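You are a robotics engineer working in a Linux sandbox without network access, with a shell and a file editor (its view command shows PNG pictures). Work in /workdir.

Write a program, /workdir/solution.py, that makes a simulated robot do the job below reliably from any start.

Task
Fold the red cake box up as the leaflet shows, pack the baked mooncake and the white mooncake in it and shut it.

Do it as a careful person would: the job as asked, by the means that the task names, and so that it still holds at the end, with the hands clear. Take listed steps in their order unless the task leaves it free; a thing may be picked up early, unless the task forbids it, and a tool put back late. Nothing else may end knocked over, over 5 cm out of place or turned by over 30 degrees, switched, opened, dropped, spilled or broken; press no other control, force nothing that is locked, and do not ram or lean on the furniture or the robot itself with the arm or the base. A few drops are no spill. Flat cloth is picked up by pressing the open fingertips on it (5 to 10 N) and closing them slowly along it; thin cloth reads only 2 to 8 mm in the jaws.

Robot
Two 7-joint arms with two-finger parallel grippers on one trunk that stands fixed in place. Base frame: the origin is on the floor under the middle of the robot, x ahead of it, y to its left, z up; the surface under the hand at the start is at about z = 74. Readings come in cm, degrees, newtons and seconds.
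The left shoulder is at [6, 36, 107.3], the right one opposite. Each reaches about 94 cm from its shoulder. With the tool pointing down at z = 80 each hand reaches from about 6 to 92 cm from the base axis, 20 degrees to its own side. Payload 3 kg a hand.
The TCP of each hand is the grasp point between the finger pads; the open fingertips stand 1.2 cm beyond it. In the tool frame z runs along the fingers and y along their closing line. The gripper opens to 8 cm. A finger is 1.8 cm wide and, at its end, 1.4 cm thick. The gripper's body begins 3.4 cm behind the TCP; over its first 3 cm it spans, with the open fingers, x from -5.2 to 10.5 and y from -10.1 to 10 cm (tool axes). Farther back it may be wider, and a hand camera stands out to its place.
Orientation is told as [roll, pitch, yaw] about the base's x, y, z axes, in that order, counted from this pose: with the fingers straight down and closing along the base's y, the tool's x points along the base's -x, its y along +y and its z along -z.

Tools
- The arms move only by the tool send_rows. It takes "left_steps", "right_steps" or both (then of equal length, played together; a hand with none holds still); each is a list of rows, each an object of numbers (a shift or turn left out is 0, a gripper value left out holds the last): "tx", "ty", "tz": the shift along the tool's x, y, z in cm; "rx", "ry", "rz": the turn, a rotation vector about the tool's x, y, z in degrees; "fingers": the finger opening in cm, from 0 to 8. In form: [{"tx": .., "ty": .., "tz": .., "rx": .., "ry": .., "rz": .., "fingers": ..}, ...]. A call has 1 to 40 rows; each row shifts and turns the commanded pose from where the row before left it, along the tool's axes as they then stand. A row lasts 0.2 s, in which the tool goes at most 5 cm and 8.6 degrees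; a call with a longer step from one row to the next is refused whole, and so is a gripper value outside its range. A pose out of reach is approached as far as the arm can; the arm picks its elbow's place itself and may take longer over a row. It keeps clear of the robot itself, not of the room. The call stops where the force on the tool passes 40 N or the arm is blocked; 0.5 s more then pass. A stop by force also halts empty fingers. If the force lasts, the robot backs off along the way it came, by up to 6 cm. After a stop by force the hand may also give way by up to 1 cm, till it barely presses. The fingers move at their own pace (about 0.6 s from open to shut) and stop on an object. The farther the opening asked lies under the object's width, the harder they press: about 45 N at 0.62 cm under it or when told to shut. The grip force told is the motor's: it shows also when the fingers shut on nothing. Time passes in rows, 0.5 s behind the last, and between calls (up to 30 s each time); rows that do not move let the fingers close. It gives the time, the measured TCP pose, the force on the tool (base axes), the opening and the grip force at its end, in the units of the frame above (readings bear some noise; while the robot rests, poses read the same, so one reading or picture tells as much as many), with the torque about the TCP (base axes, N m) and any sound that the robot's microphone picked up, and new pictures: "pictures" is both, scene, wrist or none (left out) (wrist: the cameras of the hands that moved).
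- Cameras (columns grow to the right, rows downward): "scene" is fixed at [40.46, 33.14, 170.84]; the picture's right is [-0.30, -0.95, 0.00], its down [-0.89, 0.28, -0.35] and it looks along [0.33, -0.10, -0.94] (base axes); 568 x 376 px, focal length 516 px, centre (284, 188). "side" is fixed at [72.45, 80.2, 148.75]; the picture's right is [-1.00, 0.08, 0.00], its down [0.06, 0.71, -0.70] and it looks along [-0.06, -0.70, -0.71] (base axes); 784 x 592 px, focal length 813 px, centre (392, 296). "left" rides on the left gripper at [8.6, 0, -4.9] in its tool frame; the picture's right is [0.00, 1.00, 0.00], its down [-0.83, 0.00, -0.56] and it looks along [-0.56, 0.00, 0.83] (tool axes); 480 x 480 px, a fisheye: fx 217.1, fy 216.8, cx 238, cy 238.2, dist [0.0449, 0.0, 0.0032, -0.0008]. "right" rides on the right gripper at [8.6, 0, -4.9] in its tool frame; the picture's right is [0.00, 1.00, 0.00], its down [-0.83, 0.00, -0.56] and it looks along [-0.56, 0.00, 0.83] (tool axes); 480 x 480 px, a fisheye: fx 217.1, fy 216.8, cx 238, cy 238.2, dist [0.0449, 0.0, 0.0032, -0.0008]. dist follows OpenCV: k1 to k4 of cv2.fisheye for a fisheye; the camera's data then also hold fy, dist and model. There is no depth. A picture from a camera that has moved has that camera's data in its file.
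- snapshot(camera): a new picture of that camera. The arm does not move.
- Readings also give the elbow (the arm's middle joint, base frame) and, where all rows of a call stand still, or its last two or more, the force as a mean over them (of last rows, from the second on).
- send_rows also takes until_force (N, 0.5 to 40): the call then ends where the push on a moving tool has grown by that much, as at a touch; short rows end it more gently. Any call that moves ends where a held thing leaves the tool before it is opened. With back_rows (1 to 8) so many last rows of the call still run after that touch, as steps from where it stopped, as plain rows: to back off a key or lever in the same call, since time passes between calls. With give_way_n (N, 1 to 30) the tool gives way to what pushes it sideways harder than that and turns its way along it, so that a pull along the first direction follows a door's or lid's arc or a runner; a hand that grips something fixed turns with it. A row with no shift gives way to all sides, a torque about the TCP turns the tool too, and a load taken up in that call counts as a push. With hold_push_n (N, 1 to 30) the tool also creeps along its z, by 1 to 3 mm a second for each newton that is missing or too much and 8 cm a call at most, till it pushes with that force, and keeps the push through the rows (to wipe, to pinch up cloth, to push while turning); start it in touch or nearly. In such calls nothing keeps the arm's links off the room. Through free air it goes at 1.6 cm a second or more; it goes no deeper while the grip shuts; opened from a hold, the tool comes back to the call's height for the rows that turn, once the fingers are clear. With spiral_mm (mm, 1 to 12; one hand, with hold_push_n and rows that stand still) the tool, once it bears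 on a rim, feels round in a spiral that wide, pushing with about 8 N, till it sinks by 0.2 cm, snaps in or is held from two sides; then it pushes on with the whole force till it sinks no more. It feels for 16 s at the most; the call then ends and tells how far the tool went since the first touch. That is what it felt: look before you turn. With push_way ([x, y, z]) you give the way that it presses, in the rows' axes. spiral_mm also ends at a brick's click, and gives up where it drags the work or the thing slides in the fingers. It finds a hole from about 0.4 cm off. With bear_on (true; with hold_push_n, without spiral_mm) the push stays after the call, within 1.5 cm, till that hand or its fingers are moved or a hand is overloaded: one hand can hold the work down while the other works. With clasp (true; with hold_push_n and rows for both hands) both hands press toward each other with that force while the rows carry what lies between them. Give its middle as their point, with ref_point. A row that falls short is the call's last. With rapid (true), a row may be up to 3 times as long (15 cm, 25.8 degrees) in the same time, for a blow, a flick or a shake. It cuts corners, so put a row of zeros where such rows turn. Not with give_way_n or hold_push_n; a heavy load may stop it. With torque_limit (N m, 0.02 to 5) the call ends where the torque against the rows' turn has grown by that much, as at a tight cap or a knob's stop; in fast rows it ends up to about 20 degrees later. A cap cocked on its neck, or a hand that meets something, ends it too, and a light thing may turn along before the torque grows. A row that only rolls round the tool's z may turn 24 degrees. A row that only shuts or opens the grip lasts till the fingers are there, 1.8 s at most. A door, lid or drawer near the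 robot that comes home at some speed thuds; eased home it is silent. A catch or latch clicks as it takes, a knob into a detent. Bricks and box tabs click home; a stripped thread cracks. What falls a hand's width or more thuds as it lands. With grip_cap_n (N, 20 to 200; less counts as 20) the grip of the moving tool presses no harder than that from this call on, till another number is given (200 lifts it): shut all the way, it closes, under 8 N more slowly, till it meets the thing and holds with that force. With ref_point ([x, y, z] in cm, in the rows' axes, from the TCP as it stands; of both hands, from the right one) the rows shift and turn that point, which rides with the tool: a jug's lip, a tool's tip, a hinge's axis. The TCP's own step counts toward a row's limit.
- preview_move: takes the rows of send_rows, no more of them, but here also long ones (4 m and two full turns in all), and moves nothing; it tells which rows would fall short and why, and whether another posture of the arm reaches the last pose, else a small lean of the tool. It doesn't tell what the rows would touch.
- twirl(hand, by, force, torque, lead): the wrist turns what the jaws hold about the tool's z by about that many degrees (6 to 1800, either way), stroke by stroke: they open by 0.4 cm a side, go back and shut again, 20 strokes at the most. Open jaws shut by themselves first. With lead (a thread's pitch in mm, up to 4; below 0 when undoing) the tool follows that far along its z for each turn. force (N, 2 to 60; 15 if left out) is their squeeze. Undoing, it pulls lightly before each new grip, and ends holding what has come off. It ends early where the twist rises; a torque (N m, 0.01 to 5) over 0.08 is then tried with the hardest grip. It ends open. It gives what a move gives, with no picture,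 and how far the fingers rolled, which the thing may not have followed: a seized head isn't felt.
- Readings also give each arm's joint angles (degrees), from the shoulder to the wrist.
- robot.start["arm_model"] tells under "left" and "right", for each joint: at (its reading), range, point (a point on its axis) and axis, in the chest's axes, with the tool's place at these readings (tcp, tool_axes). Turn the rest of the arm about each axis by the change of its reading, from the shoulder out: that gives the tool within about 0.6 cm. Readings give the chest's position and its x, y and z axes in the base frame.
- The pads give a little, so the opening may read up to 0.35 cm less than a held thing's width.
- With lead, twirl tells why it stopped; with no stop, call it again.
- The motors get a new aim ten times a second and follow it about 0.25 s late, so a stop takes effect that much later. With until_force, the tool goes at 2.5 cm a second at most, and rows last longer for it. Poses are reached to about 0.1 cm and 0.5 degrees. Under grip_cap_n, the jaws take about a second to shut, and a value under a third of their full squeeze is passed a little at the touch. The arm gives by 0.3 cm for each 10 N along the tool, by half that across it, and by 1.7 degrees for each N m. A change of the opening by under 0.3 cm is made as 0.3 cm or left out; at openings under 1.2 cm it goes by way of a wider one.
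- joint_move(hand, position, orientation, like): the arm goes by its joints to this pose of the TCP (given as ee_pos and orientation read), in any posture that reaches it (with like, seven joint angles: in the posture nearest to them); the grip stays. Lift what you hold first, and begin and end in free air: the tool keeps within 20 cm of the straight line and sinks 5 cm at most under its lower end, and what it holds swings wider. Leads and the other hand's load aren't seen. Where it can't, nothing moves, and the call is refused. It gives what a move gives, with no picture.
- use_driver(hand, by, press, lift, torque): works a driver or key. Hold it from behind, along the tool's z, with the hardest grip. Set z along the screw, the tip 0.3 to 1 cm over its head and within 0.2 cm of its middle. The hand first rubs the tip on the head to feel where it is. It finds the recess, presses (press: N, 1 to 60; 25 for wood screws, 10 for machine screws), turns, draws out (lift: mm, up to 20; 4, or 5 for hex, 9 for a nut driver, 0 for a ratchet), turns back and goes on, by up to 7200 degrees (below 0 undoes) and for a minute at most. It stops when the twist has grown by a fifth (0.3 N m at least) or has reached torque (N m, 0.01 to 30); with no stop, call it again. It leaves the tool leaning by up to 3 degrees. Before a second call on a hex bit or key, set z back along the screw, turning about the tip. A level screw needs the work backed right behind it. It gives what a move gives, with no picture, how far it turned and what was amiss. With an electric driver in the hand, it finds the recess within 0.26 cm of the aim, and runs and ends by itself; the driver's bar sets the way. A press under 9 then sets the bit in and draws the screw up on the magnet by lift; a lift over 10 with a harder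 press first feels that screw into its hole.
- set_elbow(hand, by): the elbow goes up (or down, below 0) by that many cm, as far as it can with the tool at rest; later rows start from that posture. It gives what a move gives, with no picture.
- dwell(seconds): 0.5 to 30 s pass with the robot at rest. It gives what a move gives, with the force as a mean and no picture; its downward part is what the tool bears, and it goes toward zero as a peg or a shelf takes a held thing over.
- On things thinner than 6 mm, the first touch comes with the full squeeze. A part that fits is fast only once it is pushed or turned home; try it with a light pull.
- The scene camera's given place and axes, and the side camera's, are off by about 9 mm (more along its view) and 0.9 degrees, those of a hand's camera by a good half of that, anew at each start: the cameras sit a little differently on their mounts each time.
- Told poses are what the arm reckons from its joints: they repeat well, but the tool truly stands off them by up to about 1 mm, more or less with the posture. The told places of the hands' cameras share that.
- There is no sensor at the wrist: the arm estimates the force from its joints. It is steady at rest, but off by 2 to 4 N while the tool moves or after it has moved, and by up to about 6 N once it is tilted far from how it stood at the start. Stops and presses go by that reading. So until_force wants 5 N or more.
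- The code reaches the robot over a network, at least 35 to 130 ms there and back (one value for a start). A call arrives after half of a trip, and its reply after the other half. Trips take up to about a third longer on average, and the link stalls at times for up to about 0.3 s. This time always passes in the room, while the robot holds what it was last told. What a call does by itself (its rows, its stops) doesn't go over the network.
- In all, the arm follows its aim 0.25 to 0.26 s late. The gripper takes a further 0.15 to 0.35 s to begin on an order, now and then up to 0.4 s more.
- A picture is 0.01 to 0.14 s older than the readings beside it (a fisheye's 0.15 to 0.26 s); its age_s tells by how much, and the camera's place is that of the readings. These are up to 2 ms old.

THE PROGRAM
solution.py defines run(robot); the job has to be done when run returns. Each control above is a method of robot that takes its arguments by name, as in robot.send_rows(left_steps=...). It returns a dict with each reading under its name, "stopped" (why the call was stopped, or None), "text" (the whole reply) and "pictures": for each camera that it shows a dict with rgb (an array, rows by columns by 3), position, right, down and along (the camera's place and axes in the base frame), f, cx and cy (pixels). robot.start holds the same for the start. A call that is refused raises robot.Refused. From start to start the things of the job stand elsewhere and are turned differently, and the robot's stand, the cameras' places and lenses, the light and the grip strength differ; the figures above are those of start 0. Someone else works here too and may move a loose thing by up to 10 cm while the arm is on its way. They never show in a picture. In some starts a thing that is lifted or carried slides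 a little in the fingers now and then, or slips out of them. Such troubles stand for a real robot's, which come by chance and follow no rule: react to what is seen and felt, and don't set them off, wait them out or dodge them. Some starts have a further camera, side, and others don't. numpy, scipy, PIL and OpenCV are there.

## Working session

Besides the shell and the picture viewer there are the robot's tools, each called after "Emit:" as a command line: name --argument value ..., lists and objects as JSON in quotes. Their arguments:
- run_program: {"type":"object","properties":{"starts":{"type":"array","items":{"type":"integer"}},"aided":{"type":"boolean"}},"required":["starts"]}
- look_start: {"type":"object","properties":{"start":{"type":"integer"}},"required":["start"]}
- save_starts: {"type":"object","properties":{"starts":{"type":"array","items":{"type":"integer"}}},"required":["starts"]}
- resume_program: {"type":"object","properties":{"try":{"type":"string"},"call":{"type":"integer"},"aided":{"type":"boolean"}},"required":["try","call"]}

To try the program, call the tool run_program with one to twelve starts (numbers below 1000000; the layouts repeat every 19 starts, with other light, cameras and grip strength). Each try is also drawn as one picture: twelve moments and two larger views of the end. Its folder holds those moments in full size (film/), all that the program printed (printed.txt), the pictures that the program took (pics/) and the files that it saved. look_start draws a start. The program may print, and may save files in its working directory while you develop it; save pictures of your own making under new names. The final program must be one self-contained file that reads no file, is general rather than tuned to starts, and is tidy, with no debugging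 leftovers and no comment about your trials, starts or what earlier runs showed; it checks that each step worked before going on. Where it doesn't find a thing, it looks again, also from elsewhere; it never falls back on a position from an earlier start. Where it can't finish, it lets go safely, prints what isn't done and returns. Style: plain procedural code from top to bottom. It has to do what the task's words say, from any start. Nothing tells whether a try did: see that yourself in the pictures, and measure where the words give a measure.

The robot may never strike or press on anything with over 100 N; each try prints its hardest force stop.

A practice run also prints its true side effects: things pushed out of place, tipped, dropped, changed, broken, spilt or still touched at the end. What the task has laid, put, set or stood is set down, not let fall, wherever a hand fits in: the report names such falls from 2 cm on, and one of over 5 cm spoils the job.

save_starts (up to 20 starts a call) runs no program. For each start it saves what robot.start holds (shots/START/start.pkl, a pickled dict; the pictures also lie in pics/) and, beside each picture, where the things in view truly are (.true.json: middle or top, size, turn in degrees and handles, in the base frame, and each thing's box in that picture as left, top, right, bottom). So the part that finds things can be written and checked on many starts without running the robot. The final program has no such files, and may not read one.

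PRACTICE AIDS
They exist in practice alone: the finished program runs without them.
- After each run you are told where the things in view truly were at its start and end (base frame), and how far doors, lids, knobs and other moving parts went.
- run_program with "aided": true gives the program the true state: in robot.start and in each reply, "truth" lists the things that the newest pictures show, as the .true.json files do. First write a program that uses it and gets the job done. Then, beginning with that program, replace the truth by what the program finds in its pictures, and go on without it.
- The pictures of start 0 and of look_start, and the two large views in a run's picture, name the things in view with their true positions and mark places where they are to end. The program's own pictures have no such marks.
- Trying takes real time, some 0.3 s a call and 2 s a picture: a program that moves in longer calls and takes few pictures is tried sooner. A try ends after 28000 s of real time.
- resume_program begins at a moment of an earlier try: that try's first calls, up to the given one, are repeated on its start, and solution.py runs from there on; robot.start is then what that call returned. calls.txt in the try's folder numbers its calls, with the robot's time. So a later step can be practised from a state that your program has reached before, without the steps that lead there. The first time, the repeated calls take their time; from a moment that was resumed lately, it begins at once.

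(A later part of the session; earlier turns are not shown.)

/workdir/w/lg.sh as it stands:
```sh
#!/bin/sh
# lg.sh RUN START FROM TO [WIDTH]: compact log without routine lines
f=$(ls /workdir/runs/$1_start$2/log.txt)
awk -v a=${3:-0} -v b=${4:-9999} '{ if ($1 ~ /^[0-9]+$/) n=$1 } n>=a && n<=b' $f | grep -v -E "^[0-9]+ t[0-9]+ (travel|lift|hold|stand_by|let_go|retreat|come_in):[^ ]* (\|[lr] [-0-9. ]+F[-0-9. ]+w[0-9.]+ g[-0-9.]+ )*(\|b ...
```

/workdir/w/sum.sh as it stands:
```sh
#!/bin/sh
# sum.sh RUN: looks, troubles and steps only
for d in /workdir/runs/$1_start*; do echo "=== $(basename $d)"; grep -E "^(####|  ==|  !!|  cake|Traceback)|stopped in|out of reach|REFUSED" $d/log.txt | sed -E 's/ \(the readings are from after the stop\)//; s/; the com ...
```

Emit:
run_program --starts '[0,1,13,6]' --aided true

```text
start 0: the program ran to its end; ended at 1000 s after 457 calls; force stops 0; side effects: none; picture: runs/045_start0/film.png
truly, at the start (base frame, cm): red cake box middle [63.1, 10.4, 74.1], turned 142.0 degrees; baked mooncake middle [89.4, 37.1, 76.1], turned 36.0 degrees; red cake box inside top [63.0, 10.3, 74.3], turned 142.0 degrees; white mooncake middle [80.7, 34.6, 76.1], turned 36.0 degrees; red cake box lid middle [52.3, -3.5, 74.1], turned to -0.0 degrees (shut 90.0, open 0.0); red cake box lid flap middle [47.3, -9.9, 74.1], turned to 0.0 degrees (shut 90.0, open 0.0); red cake box right lid wing middle [44.2, 2.4, 74.1], turned to 0.0 degrees (shut 90.0, open 0.0); red cake box back wall middle [57.6, 3.2, 74.1], turned to -0.0 degrees (shut 90.0, open 0.0); red cake box left lid wing middle [60.0, -9.9, 74.1], turned to 0.0 degrees (shut 90.0, open 0.0); red cake box right back ear middle [48.9, 10.1, 74.1], turned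 to 0.0 degrees (shut 90.0, open 0.0); red cake box left back ear middle [66.3, -3.5, 74.1], turned to 0.0 degrees (shut 90.0, open 0.0); red cake box right side middle [54.4, 17.2, 74.1], turned to 0.0 degrees (shut 90.0, open 0.0); red cake box left side middle [71.9, 3.6, 74.1], turned to 0.0 degrees (shut 90.0, open 0.0); red cake box right front ear middle [60.1, 24.5, 74.1], turned to -0.0 degrees (shut 90.0, open 0.0); red cake box front wall middle [68.7, 17.6, 74.1], turned to -0.0 degrees (shut 90.0, open 0.0); red cake box wall top middle [70.4, 19.7, 74.1], turned to -0.0 degrees (shut 90.0, open 0.0)
truly, at the end (base frame, cm): red cake box middle [54.1, 22.3, 74.3], turned -137.0 degrees; baked mooncake middle [89.4, 37.1, 76.1], turned 36.0 degrees; red cake box inside top [54.3, 22.2, 74.4], turned -137.0 degrees; white mooncake middle [80.7, 34.6, 76.1], turned 36.0 degrees; red cake box inner wall middle [46.4, 30.6, 77.2], turned to 1.5 degrees (shut 90.0, open 0.0); red cake box left front ear middle [54.3, 32.2, 77.6], turned to 74.4 degrees (shut 90.0, open 0.0); red cake box wall top middle [46.3, 30.7, 74.5], turned to 94.7 degrees (shut 90.0, open 0.0)
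truly, parts that move: red cake box lid turns from 90 (shut) to 0 (open) degrees: -0 at the start, -1.7 to 0.1 on the way, -1.2 at the end; red cake box lid flap turns from 90 (shut) to 0 (open) degrees: 0 at the start, 0 to 0.3 on the way, 0.3 at the end; red cake box right lid wing turns from 90 (shut) to 0 (open) degrees: 0 at the start, 0 to 0 on the way, 0 at the end; red cake box back wall turns from 90 (shut) to 0 (open) degrees: -0 at the start, -0 to 19.6 on the way, 3.6 at the end; red cake box left lid wing turns from 90 (shut) to 0 (open) degrees: 0 at the start, 0 to 11.8 on the way, 1.3 at the end; red cake box right back ear turns from 90 (shut) to 0 (open) degrees: 0 at the start, -19.1 to 74.2 on the way, 73.5 at the end; red cake box left back ear turns from 90 (shut) to 0 (open) degrees: 0 at the start, -17.4 to 73.2 on the way, 72.6 at the end; red cake box right side turns from 90 (shut) to 0 (open) degrees: 0 at the start, -8.8 to 143.5 on the way, 74 at the end
Not done: rolling the front wall over, folding the lid's wings up, folding the lid's flap up, raising the back wall, packing the baked mooncake, packing the white mooncake, shutting the lid (the front wall does not hold).
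troubles ['105:a side does not stand up', '164:the right side has not begun to fold', '331:the front wall does not hold', '391:the front wall does not hold', '451:the front wall does not hold'] calls 457 clock 1000

start 1: the program ran to its end; ended at 606 s after 283 calls; force stops 2, the hardest at 48 N; side effects: none; picture: runs/045_start1/film.png
truly, at the start (base frame, cm): red cake box middle [54.7, -5.1, 74.1], turned 52.0 degrees; baked mooncake middle [89.3, -16.1, 76.1], turned -21.0 degrees; red cake box inside top [54.6, -5.0, 74.3], turned 52.0 degrees; white mooncake middle [82.5, -10.1, 76.1], turned -21.0 degrees; red cake box left front ear middle [55.3, -19.5, 74.1], turned to -0.0 degrees (shut 90.0, open 0.0); cake box leaflet middle [70.7, -37.2, 87.3], turned 175.0 degrees; red cake box left side middle [47.9, -13.8, 74.1], turned to -0.0 degrees (shut 90.0, open 0.0); red cake box right back ear middle [54.4, 9.2, 74.1], turned to 0.0 degrees (shut 90.0, open 0.0); red cake box right lid wing middle [46.7, 13.8, 74.1], turned to 0.0 degrees (shut 90.0, open 0.0); red cake box right side middle [61.5, 3.6, 74.1], turned to 0.0 degrees (shut 90.0, open 0.0); red cake box left back ear middle [40.8, -8.3, 74.1], turned to 0.0 degrees (shut 90.0, open 0.0); red cake box front wall middle [61.9, -10.7, 74.1], turned to -0.0 degrees (shut 90.0, open 0.0); red cake box wall top middle [64.1, -12.4, 74.1], turned to -0.0 degrees (shut 90.0, open 0.0); red cake box inner wall middle [66.2, -14.0, 74.1], turned to -0.0 degrees (shut 90.0, open 0.0); red cake box back wall middle [47.6, 0.5, 74.1], turned to -0.0 degrees (shut 90.0, open 0.0); red cake box right front ear middle [68.8, -2.0, 74.1], turned to -0.0 degrees (shut 90.0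, open 0.0)
truly, at the end (base frame, cm): red cake box middle [52.4, 4.7, 74.1], turned 179.0 degrees; baked mooncake middle [89.3, -16.1, 76.1], turned -21.0 degrees; red cake box inside top [52.4, 4.5, 74.3], turned 179.0 degrees; white mooncake middle [82.5, -10.1, 76.1], turned -21.0 degrees; cake box leaflet middle [70.7, -37.2, 87.3], turned 175.0 degrees; red cake box lid flap middle [52.0, -21.0, 74.3], turned to -0.0 degrees (shut 90.0, open 0.0); red cake box wall top middle [52.6, 11.1, 79.0], turned to 83.7 degrees (shut 90.0, open 0.0); red cake box right lid wing middle [42.1, -13.0, 74.3], turned to -0.0 degrees (shut 90.0, open 0.0); red cake box right front ear middle [46.8, 11.2, 76.5], turned to 89.6 degrees (shut 90.0, open 0.0); red cake box front wall middle [52.6, 11.4, 76.6], turned to 89.4 degrees (shut 90.0, open 0.0)
truly, parts that move: red cake box left front ear turns from 90 (shut) to 0 (open) degrees: -0 at the start, -25.4 to 112.2 on the way, 89.6 at the end; red cake box left side turns from 90 (shut) to 0 (open) degrees: -0 at the start, -0 to 146 on the way, 90.6 at the end; red cake box right back ear turns from 90 (shut) to 0 (open) degrees: 0 at the start, -17.8 to 76.9 on the way, 76.1 at the end; red cake box right lid wing turns from 90 (shut) to 0 (open) degrees: 0 at the start, 0 to 0 on the way, -0 at the end; red cake box right side turns from 90 (shut) to 0 (open) degrees: 0 at the start, 0 to 143 on the way, 90.4 at the end; red cake box left back ear turns from 90 (shut) to 0 (open) degrees: 0 at the start, -25.4 to 76.8 on the way, 76.2 at the end; red cake box front wall turns from 90 (shut) to 0 (open) degrees: -0 at the start, -0.1 to 91.5 on the way, 89.4 at the end; red cake box wall top turns from 90 (shut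) to 0 (open) degrees: -0 at the start, -0 to 97.4 on the way, 83.7 at the end
Not done: rolling the front wall over, folding the lid's wings up, folding the lid's flap up, raising the back wall, packing the baked mooncake, packing the white mooncake, shutting the lid (the front wall does not hold).
troubles ['175:the front wall does not hold', '219:the front wall does not hold', '277:the front wall does not hold'] calls 283 clock 606

start 13: the program ran to its end; ended at 671 s after 315 calls; force stops 1, the hardest at 46 N; side effects: none; picture: runs/045_start13/film.png
truly, at the start (base frame, cm): red cake box middle [49.4, -31.2, 74.1], turned 94.0 degrees; baked mooncake middle [90.2, -31.5, 76.1], turned 7.0 degrees; red cake box inside top [49.2, -31.2, 74.3], turned 94.0 degrees; white mooncake middle [81.4, -29.5, 76.1], turned 7.0 degrees; red cake box back wall middle [40.3, -31.8, 74.1], turned to -0.0 degrees (shut 90.0, open 0.0); red cake box lid middle [31.8, -32.4, 74.1], turned to -0.0 degrees (shut 90.0, open 0.0); red cake box left lid wing middle [32.2, -42.4, 74.1], turned to 0.0 degrees (shut 90.0, open 0.0); red cake box left back ear middle [41.2, -42.8, 74.1], turned to 0.0 degrees (shut 90.0, open 0.0); red cake box lid flap middle [23.7, -33.0, 74.1], turned to 0.0 degrees (shut 90.0, open 0.0); red cake box right lid wing middle [30.8, -22.5, 74.1], turned to 0.0 degrees (shut 90.0, open 0.0); red cake box left side middle [50.2, -42.2, 74.1], turned to 0.0 degrees (shut 90.0, open 0.0); red cake box right back ear middle [39.6, -20.8, 74.1], turned to 0.0 degrees (shut 90.0, open 0.0); red cake box right side middle [48.6, -20.1, 74.1], turned to 0.0 degrees (shut 90.0, open 0.0); red cake box front wall middle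 [58.4, -30.5, 74.1], turned to -0.0 degrees (shut 90.0, open 0.0); red cake box left front ear middle [59.4, -41.5, 74.1], turned to -0.0 degrees (shut 90.0, open 0.0); red cake box wall top middle [61.2, -30.3, 74.1], turned to -0.0 degrees (shut 90.0, open 0.0)
truly, at the end (base frame, cm): red cake box middle [52.4, -20.1, 74.1], turned 179.0 degrees; baked mooncake middle [90.2, -31.5, 76.1], turned 7.0 degrees; red cake box inside top [52.4, -20.2, 74.3], turned 179.0 degrees; white mooncake middle [81.4, -29.5, 76.1], turned 7.0 degrees; cake box leaflet middle [56.8, -61.5, 87.3], turned -162.0 degrees; red cake box lid flap middle [51.9, -45.8, 74.2], turned to -0.0 degrees (shut 90.0, open 0.0); red cake box right lid wing middle [42.1, -37.7, 74.2], turned to -0.0 degrees (shut 90.0, open 0.0); red cake box lid middle [52.0, -37.7, 74.2], turned to -1.2 degrees (shut 90.0, open 0.0); red cake box left lid wing middle [61.9, -38.2, 74.7], turned to 17.8 degrees (shut 90.0, open 0.0); red cake box right back ear middle [46.2, -26.8, 76.6], turned to 77.6 degrees (shut 90.0, open 0.0)
truly, parts that move: red cake box back wall turns from 90 (shut) to 0 (open) degrees: -0 at the start, -0 to 13.7 on the way, 0.9 at the end; red cake box lid turns from 90 (shut) to 0 (open) degrees: -0 at the start, -1.2 to 0.1 on the way, -1.2 at the end; red cake box left lid wing turns from 90 (shut) to 0 (open) degrees: 0 at the start, 0 to 42.1 on the way, 17.8 at the end; red cake box left back ear turns from 90 (shut) to 0 (open) degrees: 0 at the start, -24.7 to 77 on the way, 76.2 at the end; red cake box lid flap turns from 90 (shut) to 0 (open) degrees: 0 at the start, 0 to 0 on the way, -0 at the end; red cake box right lid wing turns from 90 (shut) to 0 (open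) degrees: 0 at the start, 0 to 0 on the way, -0 at the end; red cake box left side turns from 90 (shut) to 0 (open) degrees: 0 at the start, 0 to 145.7 on the way, 88.3 at the end; red cake box right back ear turns from 90 (shut) to 0 (open) degrees: 0 at the start, -21 to 78.5 on the way, 77.6 at the end
Not done: rolling the front wall over, folding the lid's wings up, folding the lid's flap up, raising the back wall, packing the baked mooncake, packing the white mooncake, shutting the lid (the front wall does not hold).
troubles ['191:the front wall does not hold', '250:the front wall does not hold', '309:the front wall does not hold'] calls 315 clock 671

start 6: the program ran to its end; ended at 638 s after 297 calls; force stops 2, the hardest at 47 N; side effects: none; picture: runs/045_start6/film.png
truly, at the start (base frame, cm): red cake box middle [49.7, -12.6, 74.2], turned -78.0 degrees; baked mooncake middle [88.5, -14.0, 76.1], turned -73.0 degrees; red cake box inside top [49.9, -12.5, 74.3], turned -78.0 degrees; white mooncake middle [88.9, -5.0, 76.1], turned -73.0 degrees; cake box leaflet middle [63.2, -40.8, 87.3], turned 168.0 degrees; red cake box right front ear middle [43.1, -25.4, 74.2], turned to -0.0 degrees (shut 90.0, open 0.0); red cake box right side middle [52.1, -23.4, 74.2], turned to 0.0 degrees (shut 90.0, open 0.0); red cake box front wall middle [40.8, -14.5, 74.2], turned to -0.0 degrees (shut 90.0, open 0.0); red cake box right back ear middle [60.9, -21.4, 74.1], turned to 0.0 degrees (shut 90.0, open 0.0); red cake box wall top middle [38.2, -15.1, 74.2], turned to 0.0 degrees (shut 90.0, open 0.0); red cake box left back ear middle [56.1, 0.2, 74.1], turned to 0.0 degrees (shut 90.0, open 0.0); red cake box inner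 wall middle [35.5, -15.7, 74.2], turned to 0.0 degrees (shut 90.0, open 0.0); red cake box left lid wing middle [65.0, 1.0, 74.2], turned to 0.0 degrees (shut 90.0, open 0.0); red cake box left side middle [47.3, -1.8, 74.2], turned to 0.0 degrees (shut 90.0, open 0.0); red cake box back wall middle [58.6, -10.6, 74.1], turned to 0.0 degrees (shut 90.0, open 0.0); red cake box right lid wing middle [69.3, -18.5, 74.2], turned to 0.0 degrees (shut 90.0, open 0.0)
truly, at the end (base frame, cm): red cake box middle [52.7, 5.0, 74.1], turned -180.0 degrees; baked mooncake middle [88.5, -14.0, 76.1], turned -73.0 degrees; red cake box inside top [52.7, 4.9, 74.3], turned -180.0 degrees; white mooncake middle [88.9, -5.0, 76.1], turned -73.0 degrees; cake box leaflet middle [63.2, -40.8, 87.3], turned 168.0 degrees; red cake box lid flap middle [52.7, -20.7, 74.6], turned to -0.0 degrees (shut 90.0, open 0.0); red cake box wall top middle [52.6, 11.4, 79.1], turned to 69.9 degrees (shut 90.0, open 0.0); red cake box right lid wing middle [42.7, -12.9, 74.5], turned to 1.3 degrees (shut 90.0, open 0.0); red cake box right front ear middle [46.9, 11.4, 76.6], turned to 89.6 degrees (shut 90.0, open 0.0); red cake box front wall middle [52.6, 11.7, 76.6], turned to 89.7 degrees (shut 90.0, open 0.0)
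truly, parts that move: red cake box right front ear turns from 90 (shut) to 0 (open) degrees: -0 at the start, -24.2 to 120.2 on the way, 89.6 at the end; red cake box right side turns from 90 (shut) to 0 (open) degrees: 0 at the start, 0 to 145.5 on the way, 88.3 at the end; red cake box front wall turns from 90 (shut) to 0 (open) degrees: -0 at the start, -0 to 91.5 on the way, 89.7 at the end; red cake box right back ear turns from 90 (shut) to 0 (open) degrees: 0 at the start, -24.2 to 78.5 on the way, 77.3 at the end; red cake box wall top turns from 90 (shut) to 0 (open) degrees: 0 at the start, 0 to 97.4 on the way, 69.9 at the end; red cake box left back ear turns from 90 (shut) to 0 (open) degrees: 0 at the start, -17 to 78.1 on the way, 77.1 at the end; red cake box inner wall turns from 90 (shut) to 0 (open) degrees: 0 at the start, 0 to 108.8 on the way, 108.2 at the end; red cake box left lid wing turns from 90 (shut) to 0 (open) degrees: 0 at the start, 0 to 0 on the way, -0 at the end
Not done: rolling the front wall over, folding the lid's wings up, folding the lid's flap up, raising the back wall, packing the baked mooncake, packing the white mooncake, shutting the lid (the front wall does not hold).
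troubles ['189:the front wall does not hold', '233:the front wall does not hold', '291:the front wall does not hold'] calls 297 clock 638
```

```bash
cd /workdir; sh w/sum.sh 045 170 | grep -v -E "cake|STEP 0"| awk '/^===/{n=0} /front wall does not/{n++} n<1 || /TROUBLE/' | cut -c1-200; for s in 1 13 6; do grep -h heard runs/045_start$s/log.txt | cut -c1-200 | head -3; done
```

```text
=== 045_start0
  == survey err 0.02 0.04 yaw -0.1 at 63.1 10.4 52  | true  | share 0.99
#### STEP 1 folding the sides up after call 23
  == err -0.05 0.12 yaw -0.4 at 53.9 22.2 47  | true  | share 1.0
  == err -0.05 0.10 yaw -0.5 at 53.7 23.1 45  | true  | share 1.0
  == err -0.03 0.05 yaw 0.0 at 54.2 22.8 45 side+1=1 side-1=29 | true bw=3 ls=25 | share 0.99
  == err -0.05 0.06 yaw -0.4 at 55.6 21.7 45 side+1=30 side-1=12 | true ls=11 rs=28 | share 0.97
  !! TROUBLE a side does not stand up
  == err -0.07 0.08 yaw -0.4 at 55.6 21.7 45 side+1=30 side-1=13 frontear+1=-0 frontear-1=1 backear+1=2 backear-1=1 | true ls=11 rs=28 | share 0.99
  == err -0.06 0.11 yaw 0.2 at 54.5 22.2 46  | true ls=11 rs=28 | share 0.98
  == err -0.13 0.12 yaw -0.4 at 53.8 22.5 48  | true ls=11 rs=28 | share 0.98
  == err -0.00 0.06 yaw 0.4 at 52.4 23.7 46 side+1=-9 side-1=16 | true ls=14 rs=-9 | share 0.98
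  !! TROUBLE the right side has not begun to fold
  == err -0.03 0.06 yaw 0.4 at 52.4 23.7 46 side+1=-9 side-1=16 frontear+1=0 frontear-1=-1 backear+1=0 backear-1=1 | true ls=14 rs=-9 | share 0.99
  == err -0.11 0.11 yaw -0.1 at 53.6 23.5 44  | true bw=2 ls=13 rs=-9 | share 0.99
  == err -0.09 0.08 yaw 0.4 at 54.0 23.3 43 side+1=5 side-1=29 | true bw=5 ls=26 rs=4 | share 0.98
  == err -0.08 0.07 yaw 0.4 at 54.0 23.4 43 side+1=80 side-1=81 | true bw=2 lbe=-5 lfe=-5 ls=76 rbe=-6 rfe=-6 rs=76 | share 0.9
#### STEP 2 folding the ears in after call 242
  == err -0.04 0.05 yaw 0.3 at 54.2 23.5 43 side+1=72 side-1=72 frontear+1=76 frontear-1=76 backear+1=78 backear-1=76 | true bw=2 lbe=73 lfe=74 ls=70 rbe=74 rfe=76 rs=69 
#### STEP 3 rolling the front wall over after call 282
  == err -0.08 0.03 yaw -0.2 at 52.0 24.9 135  | true bw=3 lbe=73 lfe=74 ls=77 rbe=74 rfe=76 rs=69 | share 0.84
  == err -0.09 0.02 yaw -0.6 at 54.6 22.6 133 front=9 top=79 inner=20 | true bw=4 lbe=73 lfe=74 ls=71 rbe=74 rfe=76 rs=74 wt=94 | share 0.87
  !! TROUBLE the front wall does not hold
  !! TROUBLE the front wall does not hold
  !! TROUBLE the front wall does not hold
=== 045_start1
  == survey err -0.10 -0.03 yaw -0.1 at 54.6 -5.1 -38  | true  | share 0.85
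#### STEP 1 folding the sides up after call 23
  == err -0.12 0.04 yaw -0.1 at 53.2 3.2 -4  | true  | share 1.0
  == err -0.17 -0.08 yaw -0.6 at 53.2 2.5 -5 side+1=1 side-1=29 | true bw=3 llw=2 ls=27 | share 0.99
  == err -0.09 -0.02 yaw -0.5 at 53.4 2.5 -5 side+1=79 side-1=80 | true lbe=-9 lfe=-9 llw=2 ls=77 rbe=-5 rfe=-5 rs=76 | share 0.9
#### STEP 2 folding the ears in after call 88
  == err -0.13 -0.11 yaw -0.7 at 53.8 2.1 -5 side+1=71 side-1=73 frontear+1=79 frontear-1=79 backear+1=80 backear-1=80 | true lbe=77 lfe=79 llw=2 ls=68 rbe=77 rfe=78 rs=6
#### STEP 3 rolling the front wall over after call 127
  == err -0.12 0.00 yaw -0.7 at 52.6 5.9 89  | true lbe=77 lfe=79 llw=2 ls=78 rbe=76 rfe=78 rs=69 | share 0.85
157 t371 roll_front:906 |box 52.8 4.1 y94 t0 fw=88 lfe=98 ls=88 rfe=107 rs=88 wt=86 stopped in row 4 (left hand): the force on the tool passed its limit at 47 N
158 t373 roll_front:906 |box 52.9 3.9 y94 t0 fw=88 lfe=93 rfe=97 wt=88 stopped in row 7 (left hand): the force on the tool passed its limit at 48 N
  == err -0.10 0.01 yaw 0.2 at 52.1 5.4 89 front=86 top=2 inner=-4 | true fw=89 iw=96 lbe=76 lfe=90 llw=2 ls=89 rbe=76 rfe=90 rs=89 wt=83 | share 0.77
  !! TROUBLE the front wall does not hold
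  !! TROUBLE the front wall does not hold
  !! TROUBLE the front wall does not hold
=== 045_start13
  == survey err -0.02 -0.07 yaw -0.1 at 49.4 -31.3 4  | true  | share 0.97
#### STEP 1 folding the sides up after call 25
  == err 0.08 -0.02 yaw 0.3 at 51.9 -22.5 2  | true  | share 0.99
  == err 0.05 -0.04 yaw 0.1 at 52.7 -21.5 0  | true  | share 1.0
  == err -0.01 -0.07 yaw -0.2 at 52.7 -22.1 -0 side+1=2 side-1=31 | true llw=18 ls=28 | share 0.97
  == err 0.03 -0.04 yaw -0.2 at 52.8 -22.2 -0 side+1=79 side-1=81 | true lbe=-9 lfe=-9 llw=18 ls=77 rbe=-7 rfe=-7 rs=77 | share 0.91
#### STEP 2 folding the ears in after call 102
  == err -0.01 -0.03 yaw -0.4 at 53.1 -22.5 -0 side+1=72 side-1=72 frontear+1=80 frontear-1=79 backear+1=82 backear-1=80 | true lbe=77 lfe=78 llw=18 ls=68 rbe=78 rfe=79 r
#### STEP 3 rolling the front wall over after call 143
  == err 0.08 -0.05 yaw 0.2 at 52.8 -19.2 89  | true lbe=77 lfe=78 llw=18 ls=78 rbe=78 rfe=79 rs=70 | share 0.82
174 t402 roll_front:906 |box 52.7 -20.5 y90 t0 rfe=102 wt=88 stopped in row 3 (left hand): the force on the tool passed its limit at 46 N
176 t407 roll_front:906 |box 52.6 -20.1 y89 t0 fw=88 iw=82 l=-1 ls=88 rfe=90 rs=88 wt=79 stopped in row 3 (left hand): the held thing left the tool
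179 t411 roll_front:906 |box 52.6 -20.1 y89 t0 fw=90 iw=106 wt=71 stopped in row 3 (left hand): the held thing left the tool
  == err 0.08 -0.02 yaw -0.2 at 52.7 -20.1 89 front=91 top=-165 inner=-203 | true fw=90 iw=108 lbe=76 lfe=90 llw=18 ls=88 rbe=78 rfe=90 rs=88 wt=70 | share 0.81
  !! TROUBLE the front wall does not hold
  !! TROUBLE the front wall does not hold
  !! TROUBLE the front wall does not hold
=== 045_start6
  == survey err 0.05 0.08 yaw 0.8 at 49.7 -12.5 -167  | true  | share 0.98
#### STEP 1 folding the sides up after call 23
  == err 0.03 0.11 yaw -0.1 at 52.0 2.6 -175  | true  | share 0.99
  == err 0.00 0.12 yaw 0.6 at 52.9 3.7 -179  | true  | share 0.99
  == err 0.09 0.01 yaw 0.6 at 53.0 3.1 -179 side-1=1 side+1=29 | true bw=3 rs=26 | share 0.98
  == err 0.02 0.05 yaw 0.9 at 53.1 3.1 -179 side+1=81 side-1=79 | true bw=2 lbe=-4 lfe=-4 ls=76 rbe=-9 rfe=-9 rs=77 | share 0.7
#### STEP 2 folding the ears in after call 101
  == err 0.08 0.03 yaw 0.2 at 53.2 3.1 -179 side+1=71 side-1=73 frontear+1=80 frontear-1=80 backear+1=80 backear-1=80 | true bw=2 lbe=78 lfe=78 ls=70 rbe=78 rfe=78 rs=67 
#### STEP 3 rolling the front wall over after call 140
  == err 0.09 0.01 yaw -0.0 at 53.1 6.1 91  | true lbe=78 lfe=78 ls=76 rbe=78 rfe=77 rs=67 | share 0.78
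170 t395 roll_front:906 |box 53.4 4.5 y94 t0 fw=90 lfe=98 ls=88 rfe=107 rs=88 wt=84 stopped in row 5 (left hand): the force on the tool passed its limit at 47 N
171 t397 roll_front:906 lfe=94 ls=89 rfe=97 rs=90 wt=89 stopped in row 8 (left hand): the force on the tool passed its limit at 46 N
  == err -0.03 0.02 yaw 0.4 at 53.0 5.5 91 front=-101 top=-320 inner=-215 | true bw=2 fw=90 iw=108 lbe=77 lfe=90 ls=88 rbe=78 rfe=90 rs=88 wt=70 | share 0.74
  !! TROUBLE the front wall does not hold
  !! TROUBLE the front wall does not hold
  !! TROUBLE the front wall does not hold
168 t390 roll_front:914 |l 5.46 -0.21 6.12 F 0 2 13 w0.00 g15.5 |r -13.55 -9.08 13.45 F -2 -0 2 w3.59 g0.0 |box 52.3 5.4 y89 t0 iw=97 wt=82 heard: click, click
```

```bash
cd /workdir; sh w/lg.sh 045 13 155 186 210; echo; sh w/lg.sh 045 1 139 170 210
```

```text
  == look cpu 1.3 err 0.08 -0.05 yaw 0.2 at 52.8 -19.2 89  | true lbe=77 lfe=78 llw=18 ls=78 rbe=78 rfe=79 rs=70 | share 0.82
161 t368 grip_side:699<roll_front |r -4.28 -9.44 3.15 F 1 1 0 w3.65 g0.1  
162 t370 grip_side:700<roll_front |r -4.29 -9.33 3.17 F 1 2 1 w0.29 g41.1 |box 52.8 -19.2 y89 t0  
163 t372 grip_side:703<roll_front |r -4.40 -8.64 3.22 F 1 3 6 w0.29 g41.3 |box 52.7 -19.2 y90 t0 ls=91 
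167 t391 roll_front:898 |l 7.76 2.55 6.00 F 8 3 2 w2.90 g0.1 |r -4.28 -8.67 3.22 F -8 -1 4 w0.32 g40.7 |box 52.7 -20.1 y92 t0 fw=92 iw=9 lfe=115 rfe=104 rs=71 wt=39 
168 t393 roll_front:900 |l 6.12 2.72 4.81 F 2 1 5 w4.03 g1.5 |r -4.27 -8.64 3.22 F -4 -0 5 w0.29 g40.8 |box 52.7 -19.7 y91 t0 lfe=101 rfe=110 rs=91 wt=88 
169 t395 let_go:512<roll_front |l 6.15 2.73 4.77 F 1 -1 4 w4.03 g0.7 |r -4.29 -8.64 3.24 F 1 1 -1 w3.60 g0.2 lfe=93 
170 t396 let_go:513<roll_front |l 6.15 2.76 4.75 F 1 -2 4 w4.03 g1.1 |r -5.79 -8.47 7.42 F 1 1 -1 w3.60 g0.0 fw=90 lfe=90 ls=89 wt=89 
171 t398 roll_front:902 |l 6.14 2.77 4.75 F 1 -1 4 w4.03 g0.8 |r -13.79 -8.28 13.49 F 2 1 -0 w3.60 g0.2  
172 t399 roll_front:906 |l 5.91 2.75 5.08 F 2 3 16 w3.68 g2.2 |r -13.78 -8.28 13.50 F 2 0 -0 w3.60 g0.0 iw=10 rfe=109 
173 t401 roll_front:906 |l 5.45 2.58 5.25 F 9 2 26 w3.65 g1.6 |r -13.35 -8.17 13.52 F 2 0 -0 w3.60 g0.0 |box 52.8 -20.1 y91 t0 iw=15 lfe=94 wt=87 
174 t402 roll_front:906 |l 5.47 2.57 5.44 F 1 0 4 w3.36 g1.4 |r -12.91 -8.51 13.49 F -0 -0 1 w3.60 g0.1 |box 52.7 -20.5 y90 t0 rfe=102 wt=88 stopped in row 3 (left hand): the force on the tool passed its limit 
     joints ('left', [67, 44, -19, 102, 43, 32, 17], [50.1, -15.0, 79.4]) ('right', [-3, 19, 2, 126, 31, 39, -117], [61.2, -33.4, 87.5])
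175 t405 roll_front:906 |l 5.38 2.85 2.46 F 0 -0 2 w2.90 g2.0 |r -13.20 -8.86 13.50 F -1 1 -1 w3.60 g0.1 |box 52.6 -20.0 y89 t0 iw=55 lfe=90 ls=90 rfe=91 wt=98 
176 t407 roll_front:906 |l 5.69 2.81 2.30 F 1 0 -1 w2.49 g1.7 |r -13.10 -8.86 13.50 F -1 1 -1 w3.60 g0.0 |box 52.6 -20.1 y89 t0 fw=88 iw=82 l=-1 ls=88 rfe=90 rs=88 wt=79 stopped in row 3 (left hand): the held t
     joints ('left', [73, 51, -26, 96, 32, 41, 30], [49.9, -14.4, 76.3]) ('right', [-3, 19, 2, 126, 31, 39, -117], [61.2, -33.4, 87.5])
177 t408 roll_front:906 |l 5.81 2.81 2.32 F 1 -0 -1 w2.06 g2.1 |r -13.10 -8.86 13.50 F -1 0 -0 w3.60 g0.0 iw=84 wt=82 
178 t409 roll_front:906 |l 5.95 2.88 2.34 F -0 1 -1 w1.74 g8.2 |r -13.20 -8.76 13.50 F -1 1 -0 w3.60 g0.1 |box 52.7 -20.0 y89 t0 iw=92 wt=77 
179 t411 roll_front:906 |l 6.19 2.84 2.37 F -0 1 -2 w1.33 g0.1 |r -13.10 -8.86 13.50 F -1 1 -0 w3.60 g0.0 |box 52.6 -20.1 y89 t0 fw=90 iw=106 wt=71 stopped in row 3 (left hand): the held thing left the tool
     joints ('left', [73, 50, -26, 97, 32, 41, 29], [49.9, -13.9, 76.4]) ('right', [-3, 19, 2, 126, 31, 39, -117], [61.2, -33.4, 87.5])
180 t412 roll_front:908 |l 6.30 2.87 2.34 F -0 2 2 w0.93 g41.3 |r -13.10 -8.86 13.50 F -1 1 -0 w3.60 g0.0 iw=108 wt=72 
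181 t414 let_go:512<roll_front |l 6.30 2.87 2.34 F -1 1 -0 w3.62 g0.0 |r -13.10 -8.86 13.50 F -1 0 -0 w3.60 g0.0 wt=70 
183 t417 roll_front:913 |l 5.66 -0.12 8.00 F -1 0 -0 w0.00 g30.7 |r -13.10 -8.85 13.50 F 1 0 0 w3.60 g0.0  
184 t419 roll_front:914 |l 5.59 -0.18 6.42 F 2 4 10 w0.00 g29.8 |r -13.09 -8.84 13.52 F 1 0 0 w3.60 g0.1  

  == look cpu 1.4 err -0.12 0.00 yaw -0.7 at 52.6 5.9 89  | true lbe=77 lfe=79 llw=2 ls=78 rbe=76 rfe=78 rs=69 | share 0.85
145 t339 grip_side:699<roll_front |r -4.28 -9.18 3.21 F -2 -1 -1 w3.67 g0.2  
146 t342 grip_side:700<roll_front |r -4.24 -9.38 3.22 F -2 -0 -0 w0.27 g21.8 |box 52.6 6.0 y89 t0 ls=77 
147 t344 grip_side:703<roll_front |r -4.23 -8.66 3.28 F -3 1 6 w0.27 g22.0 ls=91 
151 t362 roll_front:898 |l 7.76 2.49 6.02 F 10 3 1 w2.89 g0.1 |r -4.21 -8.65 3.24 F -9 -3 5 w0.35 g22.2 |box 52.5 5.0 y93 t0 fw=91 iw=11 lfe=109 rfe=103 wt=36 
152 t364 roll_front:900 |l 7.17 2.25 4.92 F 6 2 13 w4.13 g0.6 |r -4.27 -8.56 3.23 F -10 -2 6 w0.39 g22.0 |box 52.5 4.9 y94 t0 iw=7 lfe=112 ls=92 rfe=118 rs=90 wt=84 
153 t366 let_go:512<roll_front |l 7.04 2.20 4.83 F 3 0 10 w4.13 g0.8 |r -4.26 -8.55 3.24 F -3 -1 0 w3.59 g0.0 lfe=111 rs=91 wt=87 
154 t367 let_go:513<roll_front |l 7.04 2.20 4.81 F 3 -1 10 w4.13 g1.2 |r -5.81 -8.36 7.47 F -2 -1 0 w3.59 g0.1 lfe=110 
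155 t368 roll_front:902 |l 7.12 2.20 4.81 F 3 -0 10 w4.13 g0.7 |r -13.62 -7.72 13.43 F -1 -0 0 w3.59 g0.1 |box 52.5 4.8 y94 t0 lfe=108 wt=88 
156 t370 roll_front:906 |l 6.96 2.21 5.15 F 8 6 28 w3.78 g3.2 |r -13.64 -7.69 13.48 F -2 -0 1 w3.59 g0.1 iw=6 lfe=107 
157 t371 roll_front:906 |l 7.02 2.26 5.65 F -1 1 4 w3.67 g0.3 |r -13.00 -7.44 13.46 F -1 -1 1 w3.59 g0.1 |box 52.8 4.1 y94 t0 fw=88 lfe=98 ls=88 rfe=107 rs=88 wt=86 stopped in row 4 (left hand): the force on th
     joints ('left', [21, 24, 9, 136, 52, 18, -21], [50.1, 11.0, 79.6]) ('right', [10, 26, 15, 119, 24, 30, -87], [61.1, -8.4, 87.5])
158 t373 roll_front:906 |l 6.87 2.23 5.80 F 1 -2 8 w3.43 g0.9 |r -12.84 -7.44 13.44 F -3 0 -0 w3.59 g0.1 |box 52.9 3.9 y94 t0 fw=88 lfe=93 rfe=97 wt=88 stopped in row 7 (left hand): the force on the tool passed
     joints ('left', [30, 23, 2, 136, 41, 17, -9], [50.2, 10.6, 79.8]) ('right', [10, 26, 15, 119, 24, 30, -87], [61.2, -8.4, 87.4])
159 t376 roll_front:906 |l 5.44 2.73 2.36 F -1 -1 2 w2.92 g1.8 |r -13.76 -8.52 13.44 F -3 -1 1 w3.59 g0.1 |box 52.4 5.3 y91 t0 fw=89 iw=56 lfe=90 ls=90 rfe=90 rs=90 wt=97 
160 t377 roll_front:906 |l 5.66 2.79 2.12 F -0 1 1 w2.54 g2.5 |r -13.35 -9.19 13.44 F -3 -1 1 w3.59 g0.1 |box 52.2 5.2 y89 t0 iw=62 
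161 t379 roll_front:906 |l 5.65 2.85 2.07 F -0 -0 -0 w2.50 g11.5 |r -13.54 -9.10 13.43 F -3 -1 1 w3.59 g0.1 |box 52.3 5.4 y89 t0 iw=63 wt=96 
162 t380 roll_front:906 |l 5.86 2.81 2.11 F 0 -0 -0 w2.03 g8.5 |r -13.65 -9.10 13.44 F -3 -1 1 w3.59 g0.0 |box 52.3 5.5 y89 t0 iw=83 ls=89 rs=89 wt=83 
163 t382 roll_front:906 |l 6.11 2.75 2.11 F 0 1 1 w1.48 g5.3 |r -13.54 -9.20 13.44 F -3 -1 1 w3.59 g0.0 |box 52.2 5.4 y89 t0 iw=100 wt=73 
164 t384 roll_front:908 |l 6.41 2.77 2.08 F -0 -0 1 w0.94 g21.8 |r -13.35 -9.19 13.43 F -3 -1 1 w3.59 g0.0 |box 52.2 5.2 y89 t0 fw=90 iw=106 
165 t386 let_go:512<roll_front |l 6.51 2.86 1.79 F -1 1 -1 w3.63 g0.1 |r -13.55 -9.21 13.43 F -3 -1 1 w3.59 g0.1 |box 52.2 5.4 y89 t0 iw=100 wt=78 
167 t388 roll_front:913 |l 5.53 -0.23 7.74 F -1 1 -1 w0.00 g16.0 |r -13.55 -9.21 13.43 F -2 -1 2 w3.59 g0.1  
168 t390 roll_front:914 |l 5.46 -0.21 6.12 F 0 2 13 w0.00 g15.5 |r -13.55 -9.08 13.45 F -2 -0 2 w3.59 g0.0 |box 52.3 5.4 y89 t0 iw=97 wt=82 heard: click, click
```

```bash
cd /workdir; sh w/lg.sh 045 0 68 105 210; echo;  sh w/lg.sh 045 0 294 312 210; cat w/f3.py | tail -32; tail -22 w/f4.py; tail -22 w/f6.py
```

```text
70 t150 straighten:450  
  == look cpu 1.4 err -0.03 0.05 yaw 0.0 at 54.2 22.8 45 side+1=1 side-1=29 | true bw=3 ls=25 | share 0.99
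82 t176 overfold:802 |l -0.25 10.20 2.98 F 1 23 -0 w5.98 g0.1 |r 0.01 -4.46 2.20 F 3 -13 19 w7.49 g0.6 |box 55.3 22.2 y45 t8 rs=51 
83 t178 overfold:803 |l -0.24 10.30 2.24 F -0 22 -2 w5.98 g0.0 |r -0.02 -3.61 2.11 F 2 -14 18 w7.49 g0.2 |box 55.9 21.6 y45 t5 rs=54 
84 t180 overfold:804 |l -0.28 12.87 3.58 F -1 0 -0 w5.98 g0.4 |r 0.00 -3.55 1.72 F 3 -5 14 w7.49 g0.0 |box 55.4 21.9 y45 t0 rs=50 
85 t182 lift:506 |l -0.42 12.99 4.77 F -1 0 0 w5.98 g0.0 |r -0.16 -3.07 2.18 F 3 -1 2 w7.49 g0.0 |box 55.5 21.8 y44 t5 rs=41 
86 t183 lift:507 |l -0.23 13.29 10.57 F -0 -1 -0 w5.98 g0.0 |r -0.22 -2.76 7.90 F 2 2 1 w7.49 g0.1 |box 55.7 21.6 y45 t0 bw=1 fw=0 rs=28 
87 t184 fold_pair:824<fold_sides |l -0.23 13.29 10.57 F -0 -1 -0 w5.98 g0.0 |r -0.22 -10.67 7.93 F 1 0 0 w7.49 g0.1  
92 t195 travel:469 |l -0.26 6.14 1.62 F -4 1 16 w7.45 g0.0 |r -0.26 -14.05 1.79 F 2 -2 3 w6.01 g0.1 ls=5 
93 t196 come_in:757 |l -0.25 6.15 1.62 F -3 0 15 w7.45 g0.0 |r -0.20 -12.28 1.78 F 0 -1 3 w6.01 g0.1 ls=1 
94 t202 overfold:802 |l -0.25 6.14 1.62 F -3 -0 15 w7.45 g0.0 |r -0.25 -5.83 3.25 F 1 -1 1 w6.01 g0.0 ls=11 
95 t205 overfold:803 |l -0.24 6.15 1.62 F -3 -0 15 w7.45 g0.0 |r -0.24 -5.12 2.28 F 1 1 2 w6.01 g0.1  
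96 t208 overfold:804 |l -0.23 6.14 1.62 F -3 0 15 w7.45 g0.0 |r -0.25 -9.36 3.76 F -1 1 0 w6.01 g0.1  
101 t216 straighten:450  
103 t221 straighten:450  
  == look cpu 1.4 err -0.05 0.06 yaw -0.4 at 55.6 21.7 45 side+1=30 side-1=12 | true ls=11 rs=28 | share 0.97
  !! TROUBLE a side does not stand up

  == look cpu 1.1 err -0.08 0.03 yaw -0.2 at 52.0 24.9 135  | true bw=3 lbe=73 lfe=74 ls=77 rbe=74 rfe=76 rs=69 | share 0.84
300 t674 grip_side:699<roll_front |r -4.14 9.74 3.10 F 1 -1 -0 w3.56 g0.0  
301 t677 grip_side:700<roll_front |r -4.13 9.73 3.12 F 1 -1 -0 w0.29 g45.0 rs=70 
302 t679 grip_side:703<roll_front |r -4.16 8.58 3.30 F 1 1 7 w0.29 g45.0 |box 52.0 24.9 y135 t0 rs=91 
304 t692 travel:469 |l 21.49 -3.01 -2.76 F -1 0 1 w3.02 g0.0 |r -4.11 8.61 3.28 F -1 0 9 w0.29 g45.1 bw=3 
306 t700 roll_front:898 |l 7.37 -2.65 5.94 F 6 1 2 w3.06 g2.2 |r -4.13 8.64 3.27 F -4 -1 7 w0.29 g44.7 |box 52.7 24.6 y133 t0 fw=19 iw=8 lfe=95 rfe=97 wt=127 
307 t702 roll_front:900 |l 6.58 -2.65 4.43 F 3 1 3 w4.10 g1.0 |r -4.13 8.64 3.27 F -4 -1 7 w0.29 g45.1 fw=5 lfe=97 rfe=98 wt=150 
308 t704 let_go:512<roll_front |l 6.70 -2.70 4.44 F -1 1 3 w4.07 g0.0 |r -3.96 8.56 3.33 F 1 -0 1 w3.56 g0.1 |box 52.8 24.4 y133 t0 fw=2 lfe=93 ls=76 rfe=94 rs=79 wt=148 
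309 t706 let_go:513<roll_front |l 6.72 -2.70 4.42 F -2 1 3 w4.07 g0.0 |r -5.47 8.50 7.60 F 0 -3 1 w3.56 g0.1 iw=7 lfe=92 rfe=92 rs=78 
310 t707 roll_front:902 |l 6.73 -2.69 4.42 F -1 1 3 w4.07 g0.1 |r -13.45 8.26 13.63 F -1 -3 1 w3.56 g0.0 fw=0 lfe=91 rfe=91 wt=147 
311 t708 roll_front:906 |l 6.78 -2.71 4.03 F -1 2 2 w3.56 g0.0 |r -13.20 8.18 13.60 F -1 -2 1 w3.56 g0.1 |box 52.9 24.2 y133 t0 fw=2 rs=76 
312 t710 roll_front:906 |l 6.31 -2.63 3.64 F -1 0 4 w3.56 g0.0 |r -12.79 7.98 13.60 F -1 -2 1 w3.56 g0.1 |box 53.3 23.8 y132 t0 fw=3 lfe=96 rfe=96 wt=151 

def run(robot):
    begin(robot); c, u, v = S['box']; print(c, u)
    go('left', [shifted('left', np.array([0, 16., 4]))])
    grip_wall('right', at(-3.8, -FLOOR_V, 0.15), 88, -u, 20, press=0); st('grip')
    turn = 90 - np.degrees(np.arctan2(u[1], u[0]))
    slide_box('right', np.array([50, -19.0, 74]), turn); st('slid')
    go('right', [shifted('right', -0.4 * Z)], step=0.3); st('pressed')
    snap()
    c, u, v = true_box()
    P = lambda *a: roller(*a, 3.0, v)
    p, R, w = P(19.5, -2.7, 40, 3)
    travel('left', p, R, w)
    go('left', [P(17.0, -2.7, 40, 3)], step=0.8); st('under')
    for k in [(16.5, 0, 40, 3), (15.2, 2.6, 40, 3), (13.3, 4.7, 40, 3), (10.1, 6.3, 40, 3), (7.3, 6.3, 40, 3), (4.5, 6.0, 40, 3)]:
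        go('left', [P(*k)], step=0.7); st(str(k))
    snap()
    for k in [(3.6, 5.2, 38, 4.05), (3.4, 4.5, 32, 4.0)]:
        go('left', [P(*k)], step=0.3); st(str(k))
    snap()
    let_go('right'); go('right', [shifted('right', 6 * Z - 8 * u)]); st('free')
    for k in [(3.5, 3.7, 24, 3.6), (4.0, 2.8, 15, 2.9), (4.8, 2.2, 7, 2.0), (5.5, 2.0, 0, 1.3)]:
        go('left', [P(*k)], step=0.3, turn=3); st(str(k))
    snap()
    go('left', [P(5.65, 2.0, 0, 1.3)[:2] + (0,)] * 6, grip_cap_n=40); st('pinch')
    let_go('left'); st('let go')
    go('left', [shifted('left', 6 * Z + 6 * u)])
    snap()

def run(robot):
    begin(robot); c, u, v = true_box(); st('start')
    S['aim']['right'] = measured('right')
    P = lambda *a: roller(*a, 3.0, v)
    for k in [(3.2, 3.0, 15, 3.7), (3.4, 2.0, 7, 3.45), (3.9, 1.3, 0, 2.9), (4.3, 1.1, 0, 2.5), (4.7, 1.1, 0, 2.1), (5.1, 1.1, 0, 1.7), (5.5, 1.1, 0, 1.3)]:
        go('left', [P(*k)] * 3, step=0.3, turn=3, grip_cap_n=200); st(str(k))
    go('left', [P(5.7, 1.1, 0, 1.1)[:2] + (0,)] * 6); st('pinch')
    snap()
    for k in [(5.7, 1.2, 6, 1.1), (5.7, 1.3, 12, 1.1), (5.7, 1.1, 0, 1.1)]:
        go('left', [P(*k)[:2]] * 3, step=0.3, turn=2); st(str(k))
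    let_go('left'); st('let go')
    go('left', [shifted('left', 6 * Z + 6 * u)])
    snap()
    c, u, v = true_box()
    grip_wall('right', at(-2, -FLOOR_V, 0.15), 90, -u, 0, press=0); st('grip')
    slide_box('right', np.array([59, -11 - WING_V, 74]), -np.degrees(np.arctan2(u[1], u[0]))); st('slid')
    let_go('right'); c, u, v = true_box()
    hold('right', at(-18, -4.5), stance(-v, -v, 8), 6, 15); st('hold lid')
    H = at(WING_U, WING_V, 0.15)
    arc = lambda a: pusher(H, v, SKIRT, a, np.interp(a, [20, 80], [35, 20]), np.interp(a, [60, 120], [1.6, 1.2]))
    p, R = arc(-2)
    travel('left', p + 2 * v, R, 2.5)
    go('left', [arc(-2)], step=0.6); st('under')
    for a0, a1 in [(0, 45), (45, 90), (90, 135), (135, 150), (150, 165), (165, 175)]:
        go('left', [arc(a) for a in np.linspace(a0, a1, 7)[1:]]); st('A %d' % a1)
    H = at(WING_U, -WING_V, 0.15)
    arc = lambda a: pusher(H, -v, SKIRT, a, np.interp(a, [20, 80], [18, 20]), np.interp(a, [20, 45], [0.8, 1.2]))
    p, R = arc(22)
    travel('right', p - 1.5 * v, R, 2.5, 7); st('at B')
    for a0, a1 in [(20, 45), (45, 90), (90, 135), (135, 165)]:
        go('right', [arc(a) for a in np.linspace(a0, a1, 7)[1:]]); st('B %d' % a1)
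    snap()
    move({h: [pusher(at(WING_U, SIGN[h] * WING_V, 0.15), SIGN[h] * v, SKIRT, a, 20, 1.2) for a in np.linspace(160, 75, 12)] for h in HANDS}); st('open')
    move({h: [shifted(h, 10 * Z + SIGN[h] * 4 * v)] for h in HANDS}); st('up')
    snap()
```

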